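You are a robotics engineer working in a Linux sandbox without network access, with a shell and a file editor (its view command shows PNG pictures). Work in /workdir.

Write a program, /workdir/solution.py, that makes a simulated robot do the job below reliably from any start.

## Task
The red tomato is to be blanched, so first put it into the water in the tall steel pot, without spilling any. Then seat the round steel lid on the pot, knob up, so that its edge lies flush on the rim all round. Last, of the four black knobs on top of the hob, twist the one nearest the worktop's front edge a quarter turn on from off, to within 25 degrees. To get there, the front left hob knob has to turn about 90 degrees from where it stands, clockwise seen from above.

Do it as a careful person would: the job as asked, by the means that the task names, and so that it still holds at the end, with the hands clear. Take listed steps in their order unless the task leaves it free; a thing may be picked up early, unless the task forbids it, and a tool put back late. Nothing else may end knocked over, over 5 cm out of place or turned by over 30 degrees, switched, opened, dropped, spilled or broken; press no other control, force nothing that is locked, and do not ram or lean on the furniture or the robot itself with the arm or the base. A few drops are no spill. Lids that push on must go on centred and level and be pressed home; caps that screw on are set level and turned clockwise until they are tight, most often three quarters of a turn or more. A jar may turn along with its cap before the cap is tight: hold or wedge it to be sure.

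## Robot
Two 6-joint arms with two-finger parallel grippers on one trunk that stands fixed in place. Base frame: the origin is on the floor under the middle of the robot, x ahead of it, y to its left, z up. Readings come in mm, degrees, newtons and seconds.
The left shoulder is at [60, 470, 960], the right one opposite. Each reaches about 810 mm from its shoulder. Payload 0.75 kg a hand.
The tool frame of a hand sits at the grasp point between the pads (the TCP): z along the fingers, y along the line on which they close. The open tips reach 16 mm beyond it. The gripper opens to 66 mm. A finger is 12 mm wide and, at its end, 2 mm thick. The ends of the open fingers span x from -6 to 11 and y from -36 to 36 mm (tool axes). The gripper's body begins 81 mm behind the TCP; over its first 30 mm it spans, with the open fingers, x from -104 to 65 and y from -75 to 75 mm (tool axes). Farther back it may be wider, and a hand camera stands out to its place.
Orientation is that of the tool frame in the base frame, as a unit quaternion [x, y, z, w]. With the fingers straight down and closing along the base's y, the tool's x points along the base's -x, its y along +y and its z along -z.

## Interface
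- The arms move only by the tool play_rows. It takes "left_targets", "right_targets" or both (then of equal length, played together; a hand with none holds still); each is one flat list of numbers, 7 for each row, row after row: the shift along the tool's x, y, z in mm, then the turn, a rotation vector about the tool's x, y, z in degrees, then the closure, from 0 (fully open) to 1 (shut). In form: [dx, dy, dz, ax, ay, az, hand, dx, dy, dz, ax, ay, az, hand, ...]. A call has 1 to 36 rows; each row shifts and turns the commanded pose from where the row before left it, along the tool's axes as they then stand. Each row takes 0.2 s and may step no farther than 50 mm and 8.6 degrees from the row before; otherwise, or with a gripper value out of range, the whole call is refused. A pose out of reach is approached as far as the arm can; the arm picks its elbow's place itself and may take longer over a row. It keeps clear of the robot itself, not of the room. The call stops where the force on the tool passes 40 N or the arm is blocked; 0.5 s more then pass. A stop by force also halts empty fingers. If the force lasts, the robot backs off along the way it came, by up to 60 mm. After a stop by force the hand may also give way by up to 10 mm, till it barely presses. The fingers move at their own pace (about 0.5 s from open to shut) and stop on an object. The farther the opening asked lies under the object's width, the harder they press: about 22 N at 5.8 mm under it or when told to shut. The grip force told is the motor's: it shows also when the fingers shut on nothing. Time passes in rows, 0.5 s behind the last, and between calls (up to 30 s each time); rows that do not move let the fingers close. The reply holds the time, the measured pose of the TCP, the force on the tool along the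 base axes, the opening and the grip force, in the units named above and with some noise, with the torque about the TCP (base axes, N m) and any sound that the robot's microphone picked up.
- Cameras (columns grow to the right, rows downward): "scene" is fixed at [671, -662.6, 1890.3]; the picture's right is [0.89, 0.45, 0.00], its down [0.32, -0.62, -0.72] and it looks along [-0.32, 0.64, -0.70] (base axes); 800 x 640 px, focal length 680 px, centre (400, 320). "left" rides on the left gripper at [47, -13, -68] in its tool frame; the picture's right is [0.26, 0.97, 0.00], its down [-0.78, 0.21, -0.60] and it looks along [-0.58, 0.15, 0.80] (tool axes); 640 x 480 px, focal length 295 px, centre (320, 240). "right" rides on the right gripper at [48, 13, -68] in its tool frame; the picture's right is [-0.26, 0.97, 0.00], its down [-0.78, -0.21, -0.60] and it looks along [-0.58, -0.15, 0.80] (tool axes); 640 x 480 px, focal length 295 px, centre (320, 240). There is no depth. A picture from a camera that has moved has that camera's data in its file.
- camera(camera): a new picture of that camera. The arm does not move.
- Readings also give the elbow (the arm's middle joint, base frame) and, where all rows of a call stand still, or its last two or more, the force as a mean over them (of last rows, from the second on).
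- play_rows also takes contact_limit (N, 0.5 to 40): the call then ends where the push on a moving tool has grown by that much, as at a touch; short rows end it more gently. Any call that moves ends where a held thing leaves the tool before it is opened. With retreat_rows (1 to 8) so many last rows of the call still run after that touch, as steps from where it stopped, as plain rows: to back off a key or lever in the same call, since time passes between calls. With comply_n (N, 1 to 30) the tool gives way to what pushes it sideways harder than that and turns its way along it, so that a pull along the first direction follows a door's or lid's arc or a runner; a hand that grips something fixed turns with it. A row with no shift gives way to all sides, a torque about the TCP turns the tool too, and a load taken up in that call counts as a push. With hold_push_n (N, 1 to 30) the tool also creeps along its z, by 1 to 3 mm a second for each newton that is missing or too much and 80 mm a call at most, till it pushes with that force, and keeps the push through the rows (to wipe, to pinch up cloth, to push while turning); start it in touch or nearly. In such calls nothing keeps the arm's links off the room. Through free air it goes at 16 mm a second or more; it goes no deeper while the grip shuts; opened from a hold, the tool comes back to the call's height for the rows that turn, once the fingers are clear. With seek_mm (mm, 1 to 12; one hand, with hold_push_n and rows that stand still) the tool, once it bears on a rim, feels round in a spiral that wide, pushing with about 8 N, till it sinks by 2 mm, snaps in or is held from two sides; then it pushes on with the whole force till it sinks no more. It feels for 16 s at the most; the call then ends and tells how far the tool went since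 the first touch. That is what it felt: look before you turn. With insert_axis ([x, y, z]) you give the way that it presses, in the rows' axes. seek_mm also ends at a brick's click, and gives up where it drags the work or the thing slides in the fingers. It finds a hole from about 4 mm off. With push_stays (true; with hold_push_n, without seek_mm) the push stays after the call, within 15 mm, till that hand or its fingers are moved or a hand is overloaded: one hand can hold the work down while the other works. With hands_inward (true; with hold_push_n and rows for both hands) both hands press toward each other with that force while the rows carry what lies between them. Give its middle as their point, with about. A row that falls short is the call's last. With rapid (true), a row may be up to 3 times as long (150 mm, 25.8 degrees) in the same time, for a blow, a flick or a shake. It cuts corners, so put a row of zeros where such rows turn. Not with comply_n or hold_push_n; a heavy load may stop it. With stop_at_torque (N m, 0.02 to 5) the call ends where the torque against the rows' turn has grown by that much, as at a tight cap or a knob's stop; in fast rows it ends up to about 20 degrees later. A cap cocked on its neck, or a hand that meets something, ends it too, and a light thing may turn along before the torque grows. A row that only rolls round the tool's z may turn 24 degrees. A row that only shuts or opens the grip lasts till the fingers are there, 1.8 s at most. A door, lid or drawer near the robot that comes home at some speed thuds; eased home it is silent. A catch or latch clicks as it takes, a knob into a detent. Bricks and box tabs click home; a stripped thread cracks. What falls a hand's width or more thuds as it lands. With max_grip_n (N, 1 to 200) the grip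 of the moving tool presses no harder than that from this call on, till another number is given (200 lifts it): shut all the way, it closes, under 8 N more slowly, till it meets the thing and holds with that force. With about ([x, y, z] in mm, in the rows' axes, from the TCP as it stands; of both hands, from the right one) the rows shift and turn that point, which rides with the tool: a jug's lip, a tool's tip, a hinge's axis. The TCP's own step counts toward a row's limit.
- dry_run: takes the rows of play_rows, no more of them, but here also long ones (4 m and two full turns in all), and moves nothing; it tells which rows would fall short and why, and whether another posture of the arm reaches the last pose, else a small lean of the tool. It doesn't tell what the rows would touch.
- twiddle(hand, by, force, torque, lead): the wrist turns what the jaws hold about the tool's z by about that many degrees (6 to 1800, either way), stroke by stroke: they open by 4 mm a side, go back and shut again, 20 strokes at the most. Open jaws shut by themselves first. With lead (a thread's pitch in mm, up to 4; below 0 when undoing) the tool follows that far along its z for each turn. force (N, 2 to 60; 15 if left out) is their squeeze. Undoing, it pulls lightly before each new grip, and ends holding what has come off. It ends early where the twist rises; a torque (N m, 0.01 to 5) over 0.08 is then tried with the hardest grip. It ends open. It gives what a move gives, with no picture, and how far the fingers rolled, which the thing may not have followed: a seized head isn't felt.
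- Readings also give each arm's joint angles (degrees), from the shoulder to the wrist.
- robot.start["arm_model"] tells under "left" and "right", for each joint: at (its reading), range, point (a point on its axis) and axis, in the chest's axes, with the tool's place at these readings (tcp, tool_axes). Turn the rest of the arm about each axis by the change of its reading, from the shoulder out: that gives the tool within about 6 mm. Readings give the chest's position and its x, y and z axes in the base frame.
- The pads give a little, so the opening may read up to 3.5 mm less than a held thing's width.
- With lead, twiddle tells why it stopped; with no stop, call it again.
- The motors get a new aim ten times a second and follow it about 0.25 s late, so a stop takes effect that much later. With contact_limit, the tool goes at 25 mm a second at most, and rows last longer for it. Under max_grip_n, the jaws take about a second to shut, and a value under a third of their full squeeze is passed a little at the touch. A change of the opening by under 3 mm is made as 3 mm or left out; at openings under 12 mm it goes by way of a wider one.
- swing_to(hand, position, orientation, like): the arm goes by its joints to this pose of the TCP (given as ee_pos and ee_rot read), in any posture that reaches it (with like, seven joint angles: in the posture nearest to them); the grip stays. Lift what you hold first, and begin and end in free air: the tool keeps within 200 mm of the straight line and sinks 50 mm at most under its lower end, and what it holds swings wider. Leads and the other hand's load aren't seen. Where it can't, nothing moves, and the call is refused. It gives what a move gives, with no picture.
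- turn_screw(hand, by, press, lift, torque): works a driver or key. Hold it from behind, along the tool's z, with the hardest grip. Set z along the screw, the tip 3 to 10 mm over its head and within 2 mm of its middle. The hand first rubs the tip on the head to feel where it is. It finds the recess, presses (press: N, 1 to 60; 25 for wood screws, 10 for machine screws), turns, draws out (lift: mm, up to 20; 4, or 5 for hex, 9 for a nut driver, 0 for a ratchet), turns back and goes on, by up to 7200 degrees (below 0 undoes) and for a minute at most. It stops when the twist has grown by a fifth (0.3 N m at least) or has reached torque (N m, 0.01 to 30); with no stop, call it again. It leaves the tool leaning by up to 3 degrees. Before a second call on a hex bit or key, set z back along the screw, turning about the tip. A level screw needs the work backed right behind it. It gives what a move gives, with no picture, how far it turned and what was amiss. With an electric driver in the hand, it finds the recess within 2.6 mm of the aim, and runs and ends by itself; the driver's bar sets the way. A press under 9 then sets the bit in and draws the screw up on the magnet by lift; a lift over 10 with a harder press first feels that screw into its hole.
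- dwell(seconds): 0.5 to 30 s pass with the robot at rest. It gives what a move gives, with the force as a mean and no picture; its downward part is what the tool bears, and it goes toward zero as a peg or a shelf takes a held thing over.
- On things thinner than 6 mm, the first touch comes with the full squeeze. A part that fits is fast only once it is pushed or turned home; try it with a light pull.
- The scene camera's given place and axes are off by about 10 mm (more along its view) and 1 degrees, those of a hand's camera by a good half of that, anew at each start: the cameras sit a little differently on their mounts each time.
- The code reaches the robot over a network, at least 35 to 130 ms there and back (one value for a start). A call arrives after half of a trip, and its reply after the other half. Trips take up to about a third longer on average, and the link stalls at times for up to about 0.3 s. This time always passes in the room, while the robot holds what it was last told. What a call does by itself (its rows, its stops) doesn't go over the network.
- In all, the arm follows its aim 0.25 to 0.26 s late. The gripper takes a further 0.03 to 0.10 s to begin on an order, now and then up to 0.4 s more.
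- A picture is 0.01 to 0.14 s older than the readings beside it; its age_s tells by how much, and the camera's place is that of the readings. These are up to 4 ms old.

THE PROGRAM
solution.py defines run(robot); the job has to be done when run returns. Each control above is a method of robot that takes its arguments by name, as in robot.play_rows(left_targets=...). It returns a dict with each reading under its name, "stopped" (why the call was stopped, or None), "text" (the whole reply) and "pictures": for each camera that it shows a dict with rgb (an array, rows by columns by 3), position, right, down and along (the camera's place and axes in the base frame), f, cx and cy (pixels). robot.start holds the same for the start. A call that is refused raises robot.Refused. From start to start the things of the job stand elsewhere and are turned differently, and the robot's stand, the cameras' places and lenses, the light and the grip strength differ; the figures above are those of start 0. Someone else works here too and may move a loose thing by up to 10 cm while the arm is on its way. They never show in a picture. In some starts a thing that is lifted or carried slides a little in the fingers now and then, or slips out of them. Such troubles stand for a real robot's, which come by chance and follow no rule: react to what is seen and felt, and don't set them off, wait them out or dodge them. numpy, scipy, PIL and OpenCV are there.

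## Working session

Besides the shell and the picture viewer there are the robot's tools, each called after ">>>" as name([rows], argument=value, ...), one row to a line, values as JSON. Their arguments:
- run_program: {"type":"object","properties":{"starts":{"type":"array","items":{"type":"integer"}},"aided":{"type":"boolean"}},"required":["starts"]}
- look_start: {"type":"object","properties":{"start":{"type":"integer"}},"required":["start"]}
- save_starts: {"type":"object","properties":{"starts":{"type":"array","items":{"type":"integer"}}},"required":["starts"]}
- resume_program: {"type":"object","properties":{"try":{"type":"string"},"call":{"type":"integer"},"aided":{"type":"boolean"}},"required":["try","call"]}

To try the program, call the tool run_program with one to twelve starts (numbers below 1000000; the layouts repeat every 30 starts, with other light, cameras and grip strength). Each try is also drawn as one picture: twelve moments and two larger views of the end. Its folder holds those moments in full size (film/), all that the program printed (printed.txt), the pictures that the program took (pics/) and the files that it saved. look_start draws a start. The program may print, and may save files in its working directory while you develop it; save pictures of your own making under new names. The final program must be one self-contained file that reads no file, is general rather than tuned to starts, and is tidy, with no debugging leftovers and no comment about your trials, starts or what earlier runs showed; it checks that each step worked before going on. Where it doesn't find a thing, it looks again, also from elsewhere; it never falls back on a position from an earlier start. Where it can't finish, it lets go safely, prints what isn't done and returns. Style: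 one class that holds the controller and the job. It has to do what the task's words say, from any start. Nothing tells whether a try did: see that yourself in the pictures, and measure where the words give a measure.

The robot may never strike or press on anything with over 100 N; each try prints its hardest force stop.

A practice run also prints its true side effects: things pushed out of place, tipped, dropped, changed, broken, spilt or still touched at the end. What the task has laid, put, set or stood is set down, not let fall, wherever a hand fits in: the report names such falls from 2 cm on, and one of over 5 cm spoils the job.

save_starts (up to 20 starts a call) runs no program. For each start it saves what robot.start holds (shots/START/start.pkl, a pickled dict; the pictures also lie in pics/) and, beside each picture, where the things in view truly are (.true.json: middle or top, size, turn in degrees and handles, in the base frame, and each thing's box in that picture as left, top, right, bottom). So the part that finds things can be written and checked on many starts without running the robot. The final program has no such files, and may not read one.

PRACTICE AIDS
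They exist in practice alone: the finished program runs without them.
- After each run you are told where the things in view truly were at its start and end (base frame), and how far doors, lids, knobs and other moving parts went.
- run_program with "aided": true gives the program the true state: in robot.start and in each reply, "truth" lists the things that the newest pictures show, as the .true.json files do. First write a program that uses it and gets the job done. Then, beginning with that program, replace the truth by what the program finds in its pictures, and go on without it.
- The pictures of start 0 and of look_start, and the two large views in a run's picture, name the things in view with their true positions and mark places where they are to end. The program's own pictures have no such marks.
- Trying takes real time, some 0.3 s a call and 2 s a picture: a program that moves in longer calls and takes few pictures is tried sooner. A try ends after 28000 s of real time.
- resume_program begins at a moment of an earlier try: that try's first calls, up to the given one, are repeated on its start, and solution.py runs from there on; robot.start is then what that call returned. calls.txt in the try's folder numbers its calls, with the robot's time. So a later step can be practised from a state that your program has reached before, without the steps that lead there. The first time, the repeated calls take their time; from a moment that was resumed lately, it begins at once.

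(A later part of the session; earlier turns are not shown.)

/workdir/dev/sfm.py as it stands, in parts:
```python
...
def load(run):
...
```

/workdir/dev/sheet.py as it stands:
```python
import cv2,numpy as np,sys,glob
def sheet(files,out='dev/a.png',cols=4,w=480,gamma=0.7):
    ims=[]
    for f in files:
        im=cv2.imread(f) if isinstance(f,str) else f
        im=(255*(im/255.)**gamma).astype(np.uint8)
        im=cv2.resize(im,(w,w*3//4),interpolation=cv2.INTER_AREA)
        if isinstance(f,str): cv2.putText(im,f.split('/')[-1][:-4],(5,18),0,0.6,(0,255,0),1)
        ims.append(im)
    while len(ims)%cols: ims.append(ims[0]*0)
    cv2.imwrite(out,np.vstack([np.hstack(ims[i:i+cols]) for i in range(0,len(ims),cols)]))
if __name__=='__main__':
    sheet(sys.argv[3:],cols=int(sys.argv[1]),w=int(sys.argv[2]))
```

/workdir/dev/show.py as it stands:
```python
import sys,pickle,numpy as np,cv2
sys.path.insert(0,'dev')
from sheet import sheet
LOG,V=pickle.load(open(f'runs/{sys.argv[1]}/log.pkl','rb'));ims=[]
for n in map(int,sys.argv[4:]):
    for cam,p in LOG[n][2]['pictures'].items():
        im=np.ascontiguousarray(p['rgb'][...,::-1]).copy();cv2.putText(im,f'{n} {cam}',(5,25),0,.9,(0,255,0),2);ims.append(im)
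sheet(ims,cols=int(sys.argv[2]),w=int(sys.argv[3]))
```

```bash
cd /workdir && sed -n '/== tomato_in_pot/,$p' runs/008_start0/out.txt | cut -c1-170
```

```text
== tomato_in_pot
28 t61 left rows 6 to [ 356.  372. 1206.] tilt 20 miss [0.1 0.3 0.6] F [ 2. -0. -8.] w 65.8 
  29 see left pot ok 0.68/0.94/1.4 moved [0.4 0.  0. ] err [  -4.9    2.3 1127.1]
30 t64 left rows 8 to [ 392.  264. 1204.] tilt 16 miss [ 0.5 -0.7  0.2] F [-14.  10. -16.] w 65.8 
  31 see left pot ok 0.62/0.96/1.3 moved [ 0.5 -0.1 -0. ] err [  -4.4    2.2 1127. ]
32 t68 left rows 15 to [ 484.  468. 1200.] tilt 29 miss [ 0.4 -1.3  1.5] F [-14.  -4. -10.] w 65.8 
  33 see left pot ok 0.25/0.81/0.5 moved [ 0.  -0.1  0. ] err [  -4.4    2.1 1127.1]
== tomato_in_pot -> True
== seat_lid
34 t72 right rows 9 to [ 377.  106. 1209.] tilt 72 miss [-0.9 -0.9  0.2] F [ -9. -12.  -5.] w 66.0 
  35 see right pot NO 0.47/0.47/1.4 0.48/0.48/0.8
== find left lid
36 t76 left rows 12 to [ 484.  711. 1172.] tilt 39 miss [-2.   0.2 -1.1] F [13.  9.  8.] w 65.8 
  37 see left lid ok 0.72/0.72/0.8 moved [ 0.1 -0.1  0. ] err [ -6.2   2.2 -19. ] tilt [-0.  0.]
== take_lid
38 t81 left rows 22 to [ 366.  699. 1071.] tilt 29 miss [ 0.5  0.1 -0.4] F [12.  9.  6.] w 65.8 
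  39 see left lid ok 0.55/1.00/0.6 moved [ 0.2 -0.1  0. ] err [ -6.    2.1 -19. ] tilt [-0.  0.]
40 t84 left rows 7 to [ 388.  715. 1023.] tilt 29 miss [-0.4  0.6 -1.2] F [2. 1. 7.] w 65.8 
  41 see left lid ok 0.38/0.90/0.6 moved [ 0.   0.1 -0. ] err [ -5.9   2.2 -19.1] tilt [-0.  0.]
42 t86 left rows 6 to [405. 728. 984.] tilt 29 miss [0.6 0.3 0.2] F [1. 3. 6.] w 65.8 
43 grip left 1.0 37.3 22.4
44 t90 left rows 6 to [ 406.  728. 1053.] tilt 29 miss [-0.5 -0.8 -7.8] F [  1.  -1. -13.] w 37.3 
== take_lid -> True
  45 see left lid NO 0.09/0.46/0.5
  46 see scene lid ok 0.61/0.84/1.0 moved [ 0.4 -2.1 -0.9] err [ -5.4  -0.  -20. ] tilt [ 0.4 -0.4]
47 t98 left rows 24 to [ 459.  356. 1207.] tilt 28 miss [ 1.   0.6 -5.7] F [1. 1. 3.] w 37.3 
  48 see left lid NO None
  48 see left pot NO None None
  49 see right lid NO 0.33/0.35/3.0
  49 see right pot ok 0.34/0.69/1.2 moved [-0.  -0.2 -0. ] err [  -4.3    1.9 1127. ]
  50 see scene lid ok 0.67/0.67/1.3 moved [ 1.1  0.9 -0. ] err [ -4.7   1.5 -19.3] tilt [1.1 0.1] rel [ 1.7  1.6 31.8]
  50 see scene pot ok 0.40/0.87/0.3 moved [-0. -0.  0.] err [  -4.4    1.9 1127. ]
51 t102 left rows 5 to [ 458.  355. 1188.] tilt 29 miss [ 1.2  0.2 -1.6] F [18. -4. 11.] w 37.3 
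  52 see left lid NO None
  52 see left pot NO None None
  53 see right lid NO 0.33/0.33/2.1
  53 see right pot ok 0.28/0.67/0.3 moved [ 0.   0.1 -0. ] err [  -4.4    2.  1127. ]
  54 see scene lid ok 0.74/0.74/0.7 moved [0.1 0.2 0.1] err [ -4.4   1.3 -19. ] tilt [ 0.5 -0.2] rel [ 1.   0.3 17. ]
  54 see scene pot ok 0.31/0.88/0.2 moved [ 0. -0.  0.] err [  -4.4    2.  1127. ]
55 t106 left rows 7 to [ 458.  355. 1166.] tilt 29 miss [-1.2  0.   7.9] F [15. -5. 13.] w 37.3 
== withdraw left
56 grip left 0.0 66.0 0.0
57 t109 left rows 6 to [ 434.  362. 1213.] tilt 30 miss [-1.9  1.5  2.8] F [  1.  -1. -10.] w 66.0 
== find left lid
58 t113 left rows 10 to [ 270.  415. 1305.] tilt 43 miss [-0.1  1.2 -1.4] F [ 5. -0.  5.] w 66.0 
  59 see left lid ok 0.93/0.93/1.1 moved [-1.9  1.3  1.6] err [ -5.3   2.1 -17.5] tilt [-0.5  0.2] rel [-1.9  1.3  5.5]
  60 see right lid NO 0.34/0.34/1.7
  61 see scene lid ok 0.74/0.74/2.1 moved [ 0.3 -0.1 -0.8] err [ -5.    2.  -18.4] tilt [-0.5 -0.1] rel [-1.1  0.9  4.6]
== turn_knob
== park left
62 t117 left rows 9 to [ 300.  470. 1240.] tilt 10 miss [-0.2 -0.1  1.2] F [ -8.   1. -15.] w 66.0 
== find right hob
63 t120 right rows 9 to [ 415.  -58. 1079.] tilt 38 miss [1.5 1.  0.7] F [18. 16.  5.] w 66.0 
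  64 see right hob ok 0.46/1.00/0.9 moved [ 0.1 -0.1  0. ] err [ -3.5   2.5 936. ]
  knob angle 0.9797145973724394
65 grip right 0.25 49.9 0.1
66 t125 right rows 11 to [ 363.  -29. 1050.] tilt 1 miss [ 0.9  0.4 -1.4] F [-6. -8. -1.] w 49.9 
  67 see right hob ok 0.45/0.83/2.5 moved [1.3 0.1 0. ] err [ -2.2   2.5 936. ]
68 t128 right rows 6 to [ 373.  -16. 1003.] tilt 1 miss [-1.2 -0.4  3.6] F [20. 27.  8.] w 49.9 
69 t129 right rows 1 to [ 373.  -16. 1003.] tilt 1 miss [-0.3 -0.2  0.7] F [20. 29.  9.] w 49.9 
  70 see right hob ok 0.41/0.81/1.8 moved [ 0.3  0.2 -0. ] err [ -1.8   2.7 936. ]
71 t131 right rows 6 to [373. -15. 958.] tilt 1 miss [-0.3 -0.5 -0.1] F [19. 27.  5.] w 49.9 
72 grip right 1.0 29.9 22.4
73 t137 right rows 17 to [372. -17. 959.] tilt 1 miss [0.1 3.2 0.2] F [-14. -21.  -0.] w 29.7 
74 grip right 0.25 49.7 0.0
75 t140 right rows 6 to [ 371.  -15. 1002.] tilt 1 miss [ 0.4  0.  -1.2] F [-18. -24. -10.] w 49.7 
== withdraw right
76 grip right 0.0 65.8 0.0
77 t144 right rows 6 to [ 362.  -27. 1038.] tilt 3 miss [ 1.2 -0.4  0.6] F [20. 28. 10.] w 65.8 
== find right hob
78 t147 right rows 10 to [ 395.  -27. 1114.] tilt 30 miss [-0.9 -0.4 -2.6] F [20. 21. 12.] w 65.8 
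  79 see right hob ok 0.48/1.00/0.8 moved [ 0. -0.  0.] err [ -1.8   2.7 936. ]
  knob angle None
== park left
80 t149 left rows 3 to [ 300.  470. 1240.] tilt 10 miss [1.3 0.7 0.2] F [ 4.  1. 10.] w 66.0 
== park right
81 t153 right rows 18 to [ 300. -470. 1240.] tilt 10 miss [-0.2  0.6 -0.7] F [11.  2. 13.] w 65.8 
end 81 153.4 cpu 24.732134334
```

View /workdir/runs/008_start0/film.png

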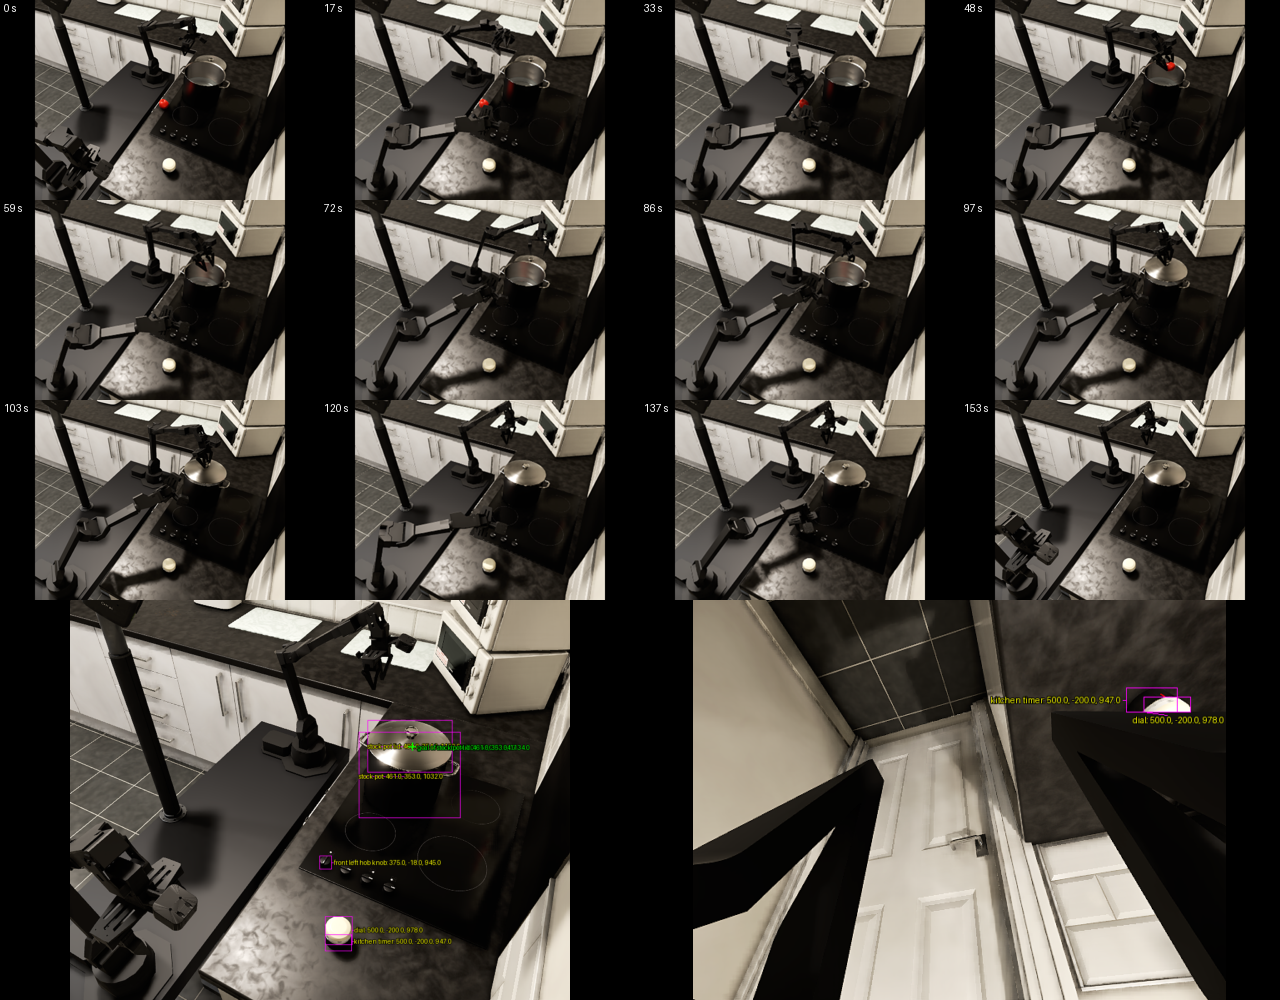

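```bash
cd /workdir && python3 dev/show.py 008_start0 4 440 29 31 33 35 45 48 52 53 59 60 70 79; ls runs/008_start0 runs/008_start0/film; python3 - <<'E'
import pickle
LOG,V=pickle.load(open('/workdir/runs/008_start0/log.pkl','rb'))
for n in (20,25,26,27,31,33,43,44,54,55,56,57,59,73):
    r=LOG[n][2]
    print(n,[ (t['name'],t['centre'],t.get('tilt'),t.get('foot_top_z')) for t in r.get('truth',[]) if t['name'] in('tomato','stock pot lid')], [l for l in r['text'].split('\n') if 'sound' in l.lower() or 'heard' in l.lower()])
print(LOG[55][2]['text'])
E
```

```text
runs/008_start0:
calls.txt
film
film.png
log.pkl
out.txt
pics
printed.txt
solution.py

runs/008_start0/film:
00_0s.png
01_17s.png
02_33s.png
03_48s.png
04_59s.png
05_72s.png
06_86s.png
07_97s.png
08_103s.png
09_120s.png
10_137s.png
11_153s.png
20 [('tomato', [294.0, 160.0, 955.0], 5, [927.0, 983.0]), ('stock pot lid', [411.0, 726.0, 960.0], 0, [930.0, 990.0])] []
25 [('tomato', [476.0, 352.0, 971.0], 7, [941.0, 1001.0]), ('stock pot lid', [411.0, 726.0, 960.0], 0, [930.0, 990.0])] []
26 [('tomato', [480.0, 350.0, 965.0], 5, [936.0, 994.0]), ('stock pot lid', [411.0, 726.0, 960.0], 0, [930.0, 990.0])] []
27 [('tomato', [480.0, 351.0, 965.0], 5, [937.0, 994.0]), ('stock pot lid', [411.0, 726.0, 960.0], 0, [930.0, 990.0])] []
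31 [('tomato', [480.0, 351.0, 965.0], 5, [937.0, 994.0]), ('stock pot lid', [411.0, 726.0, 960.0], 0, [930.0, 990.0])] []
33 [('tomato', [480.0, 351.0, 965.0], 5, [937.0, 994.0]), ('stock pot lid', [411.0, 726.0, 960.0], 0, [930.0, 990.0])] []
43 [('tomato', [480.0, 351.0, 965.0], 5, [937.0, 994.0]), ('stock pot lid', [411.0, 726.0, 960.0], 0, [930.0, 990.0])] []
44 [('tomato', [480.0, 351.0, 965.0], 5, [937.0, 994.0]), ('stock pot lid', [410.0, 725.0, 1022.0], 1, [990.0, 1054.0])] []
54 [('stock pot lid', [462.0, 354.0, 1163.0], 1, [1130.0, 1195.0])] []
55 [('stock pot lid', [460.0, 353.0, 1150.0], 0, [1120.0, 1180.0])] []
56 [('stock pot lid', [460.0, 354.0, 1150.0], 0, [1120.0, 1180.0])] []
57 [('stock pot lid', [460.0, 354.0, 1150.0], 0, [1120.0, 1180.0])] []
59 [('stock pot lid', [460.0, 354.0, 1150.0], 0, [1120.0, 1180.0])] []
73 [('stock pot lid', [460.0, 354.0, 1150.0], 0, [1120.0, 1180.0])] ['heard: click']
clock: 105.9
left_ee_pos: [460.0, 352.0, 1177.0]
left_ee_rot: [0.144, 0.95, -0.047, 0.273]
left_wrist_force: [15.3, -5.4, 13.3]
left_torque: [0.23, 0.39, -0.05]
left_opening: 37.3
left_grasp_force: 22.3
left_joint angles: [15.8, -7.0, 0.0, 81.3, 1.3, 73.7, -1.4]
left_elbow: [82.0, 464.1, 1264.6]
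right_ee_pos: [383.8, 100.4, 1207.0]
right_ee_rot: [0.148, 0.794, 0.578, -0.121]
right_wrist_force: [-2.6, -3.3, -0.7]
right_torque: [-0.01, -0.06, 0.02]
right_opening: 66.0
right_grasp_force: 0.2
right_joint angles: [49.2, 33.8, 0.0, 38.4, 51.7, 54.5, 60.7]
right_elbow: [201.0, -305.9, 1176.0]
left joints allow a turn about the tool's z of: [170.0, -170.0]
chest position: [-0.1, 0.0, 960.0]
chest axes: [[1.0, 0.0, 0.0], [0.0, 1.0, 0.0001], [0.0, -0.0001, 1.0]]
```

View /workdir/dev/a.png

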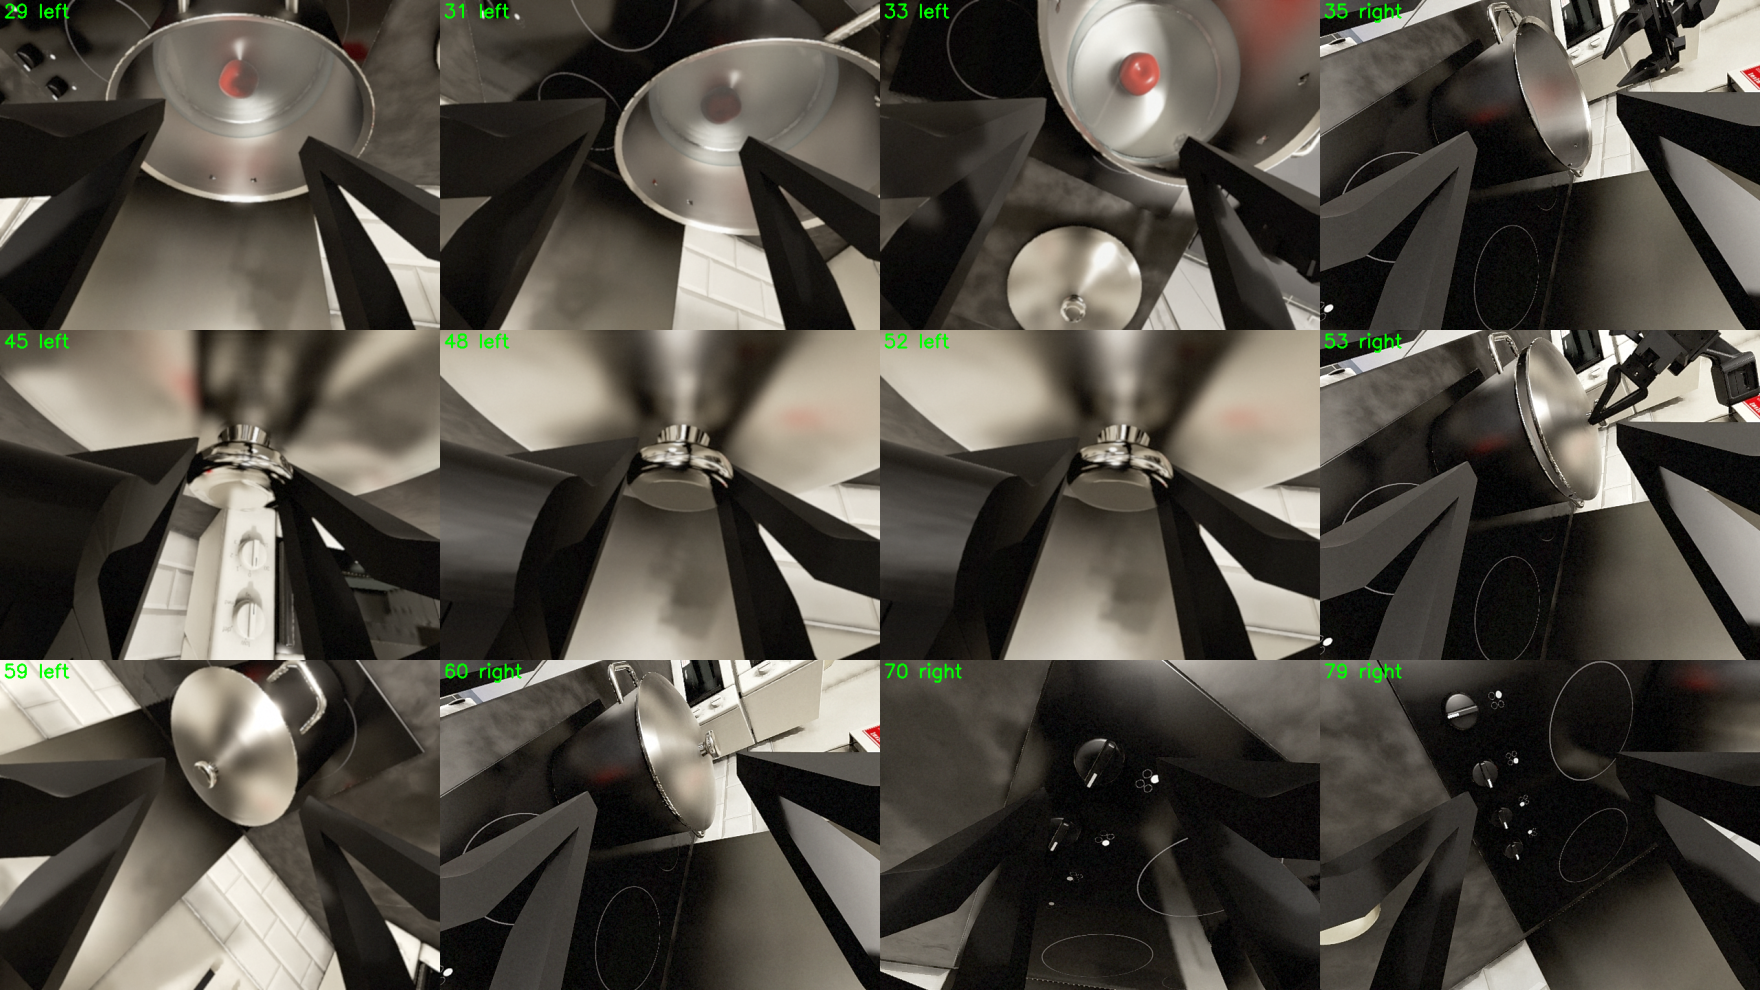

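```bash
cd /workdir && python3 - <<'E'
import pickle,cv2,numpy as np
LOG,V=pickle.load(open('runs/008_start0/log.pkl','rb'))
def crop(im,x,y,w,h,g=.6):
    c=im[y:y+h,x:x+w];c=cv2.resize(c,(600,450),interpolation=cv2.INTER_CUBIC);return (255*(c/255.)**g).astype(np.uint8)
P=lambda n:np.ascontiguousarray(list(LOG[n][2]['pictures'].values())[0]['rgb'][...,::-1])
F=cv2.imread('runs/008_start0/film.png');k=F.shape[1]/1280
a=[crop(F,int(330*k),int(680*k),int(220*k),int(165*k),1),crop(P(79),140,20,160,120),crop(np.rot90(P(60)).copy(),0,180,280,210),crop(np.rot90(P(53)).copy(),0,180,280,210),crop(P(54),440,120,220,165),crop(P(61),440,120,220,165)]
cv2.imwrite('dev/a.png',np.vstack([np.hstack(a[:3]),np.hstack(a[3:])]))
E
```

```text
(no output)
```

View /workdir/dev/a.png

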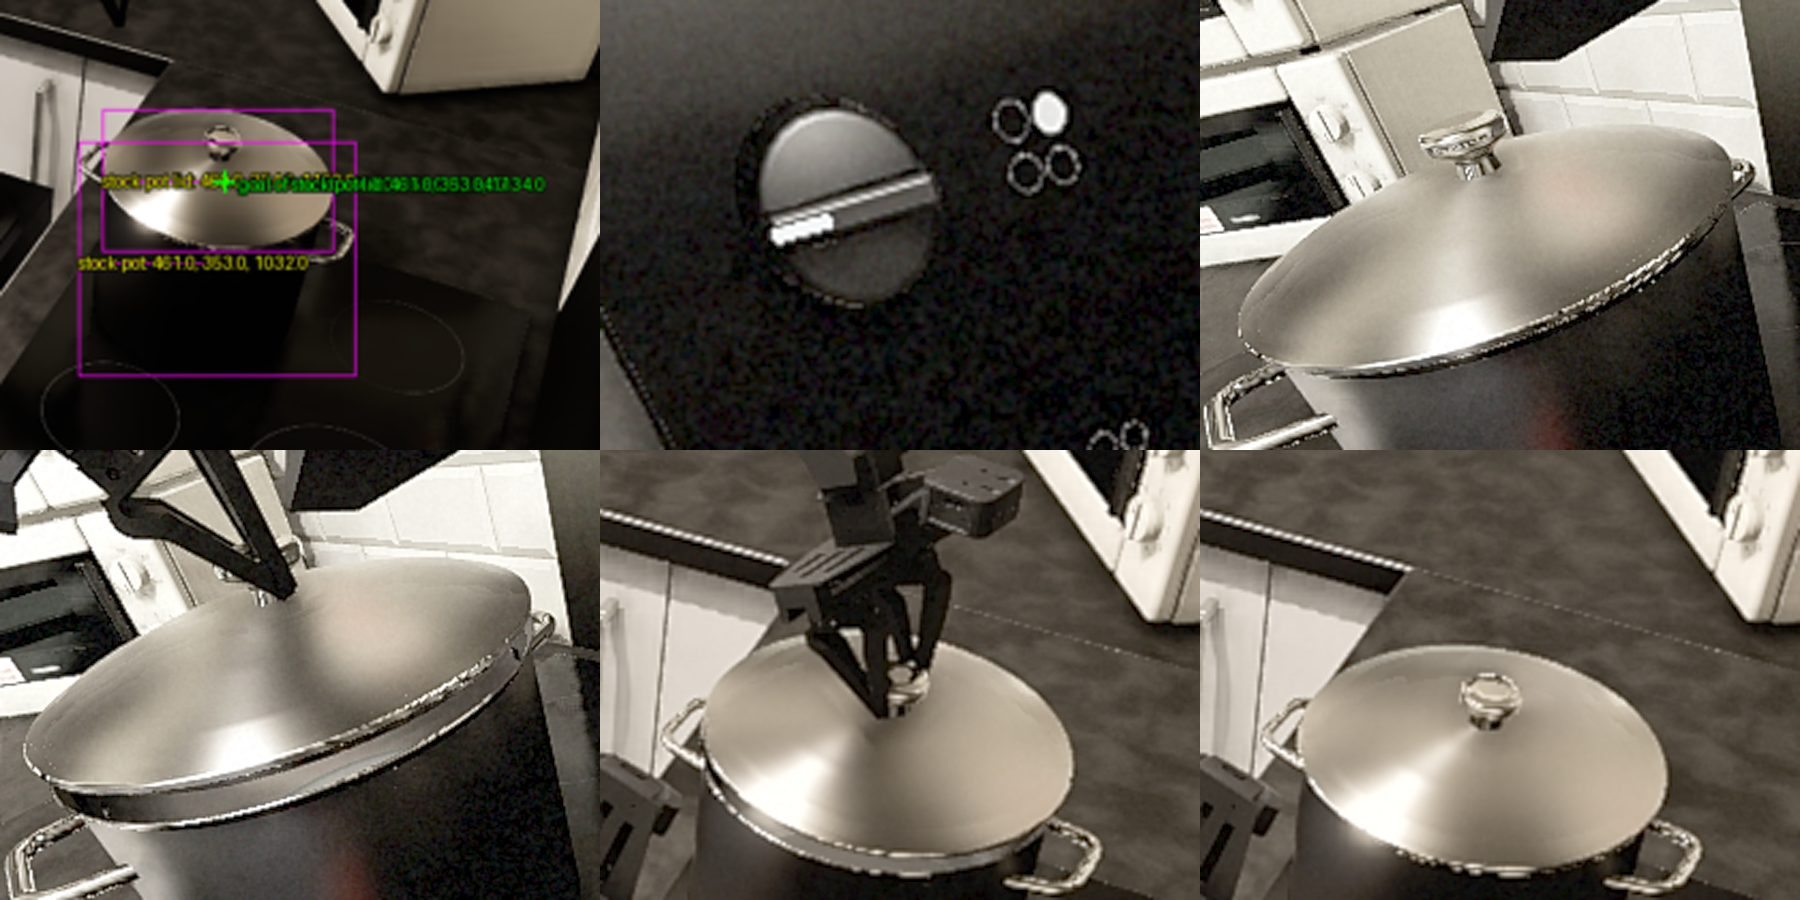

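```bash
cd /workdir && cat > dev/fr.py <<'E'
import pickle,glob,sys,numpy as np
for f in sys.argv[1:]:
    L=pickle.load(open(f+'/log.pkl','rb'));L=L[0] if isinstance(L,tuple) else L
    R=[];last={}
    for l in L:
        r=l[2] if len(l)>2 else l[1]
        if 'clock' not in r: continue
        for h in('left','right'):
            q=r[h+'_joint angles']
            if h in last and np.abs(np.array(q)-last[h]).max()>.3: R.append((q[3],np.linalg.norm(r[h+'_wrist_force'])))
            last[h]=np.array(q)
    if not R: continue
    R=np.array(R);o=f+' '
    for a,b in((0,25),(25,32),(32,40),(40,50),(50,60),(60,80),(80,170)):
        m=(R[:,0]>=a)&(R[:,0]<b);o+=f'| {a}: '+(f'{R[m,1].max():.0f} n{m.sum()} ' if m.any() else '- ')
    print(o)
E
python3 dev/fr.py runs/*; python3 - <<'E'
import pickle,numpy as np
LOG,V=pickle.load(open('/workdir/runs/008_start0/log.pkl','rb'))
for n in (66,68,69,71,73,75,77): print(n,LOG[n][2]['right_joint angles'],LOG[n][2]['right_wrist_force'])
for n,(x,y) in ((29,(350,115)),(31,(408,152)),(33,(377,108))):
    p=LOG[n][2]['pictures']['left']['rgb'];print(n,p[y,x-30:x+31:10].tolist())
E
```

```text
runs/003_start3 | 0: - | 25: - | 32: 27 n1 | 40: - | 50: 27 n2 | 60: 20 n4 | 80: 15 n10 
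runs/004_start20 | 0: 17 n5 | 25: - | 32: - | 40: 36 n5 | 50: 25 n2 | 60: 25 n12 | 80: 22 n18 
runs/004_start3 | 0: 19 n5 | 25: - | 32: - | 40: 33 n4 | 50: 22 n3 | 60: 21 n12 | 80: 19 n19 
runs/004_start33 | 0: 26 n5 | 25: - | 32: - | 40: 32 n5 | 50: 21 n2 | 60: 22 n12 | 80: 19 n19 
runs/005_start0 | 0: 28 n38 | 25: 37 n28 | 32: 34 n2 | 40: - | 50: 28 n8 | 60: 4 n1 | 80: 16 n40 
runs/006_start0 | 0: - | 25: - | 32: - | 40: 31 n38 | 50: 26 n13 | 60: 21 n18 | 80: 14 n1 
runs/007_start0 | 0: - | 25: - | 32: - | 40: - | 50: 27 n4 | 60: 19 n8 | 80: 20 n14 
runs/008_start0 | 0: 10 n1 | 25: 36 n4 | 32: 36 n2 | 40: 35 n6 | 50: - | 60: 24 n11 | 80: 21 n21 
66 [53.8, 48.7, 0.0, 14.6, 2.1, 117.1, 15.8] [-5.6, -8.5, -1.4]
68 [54.1, 46.2, 0.0, 27.7, 2.1, 106.3, 15.9] [20.3, 27.3, 8.3]
69 [54.0, 45.6, 0.0, 29.5, 2.1, 104.9, 16.0] [20.1, 28.6, 9.3]
71 [54.0, 42.7, 0.0, 43.6, 2.1, 93.6, 15.9] [19.4, 27.3, 4.8]
73 [54.7, 43.1, 0.0, 42.5, 0.6, 94.4, 105.9] [-14.0, -20.6, -0.1]
75 [54.7, 45.9, 0.0, 29.3, 0.6, 104.8, 106.4] [-17.7, -23.7, -10.1]
77 [54.5, 39.0, 0.0, 34.7, 0.7, 104.0, 106.1] [20.5, 27.6, 9.5]
29 [[151, 78, 68], [186, 68, 55], [110, 53, 46], [68, 47, 41], [67, 49, 44], [71, 51, 45], [68, 61, 55]]
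31 [[67, 62, 55], [53, 45, 40], [63, 45, 41], [63, 47, 41], [62, 45, 40], [59, 43, 38], [72, 63, 56]]
33 [[59, 47, 41], [119, 49, 41], [180, 63, 52], [164, 54, 44], [153, 52, 43], [201, 82, 69], [152, 101, 90]]
```

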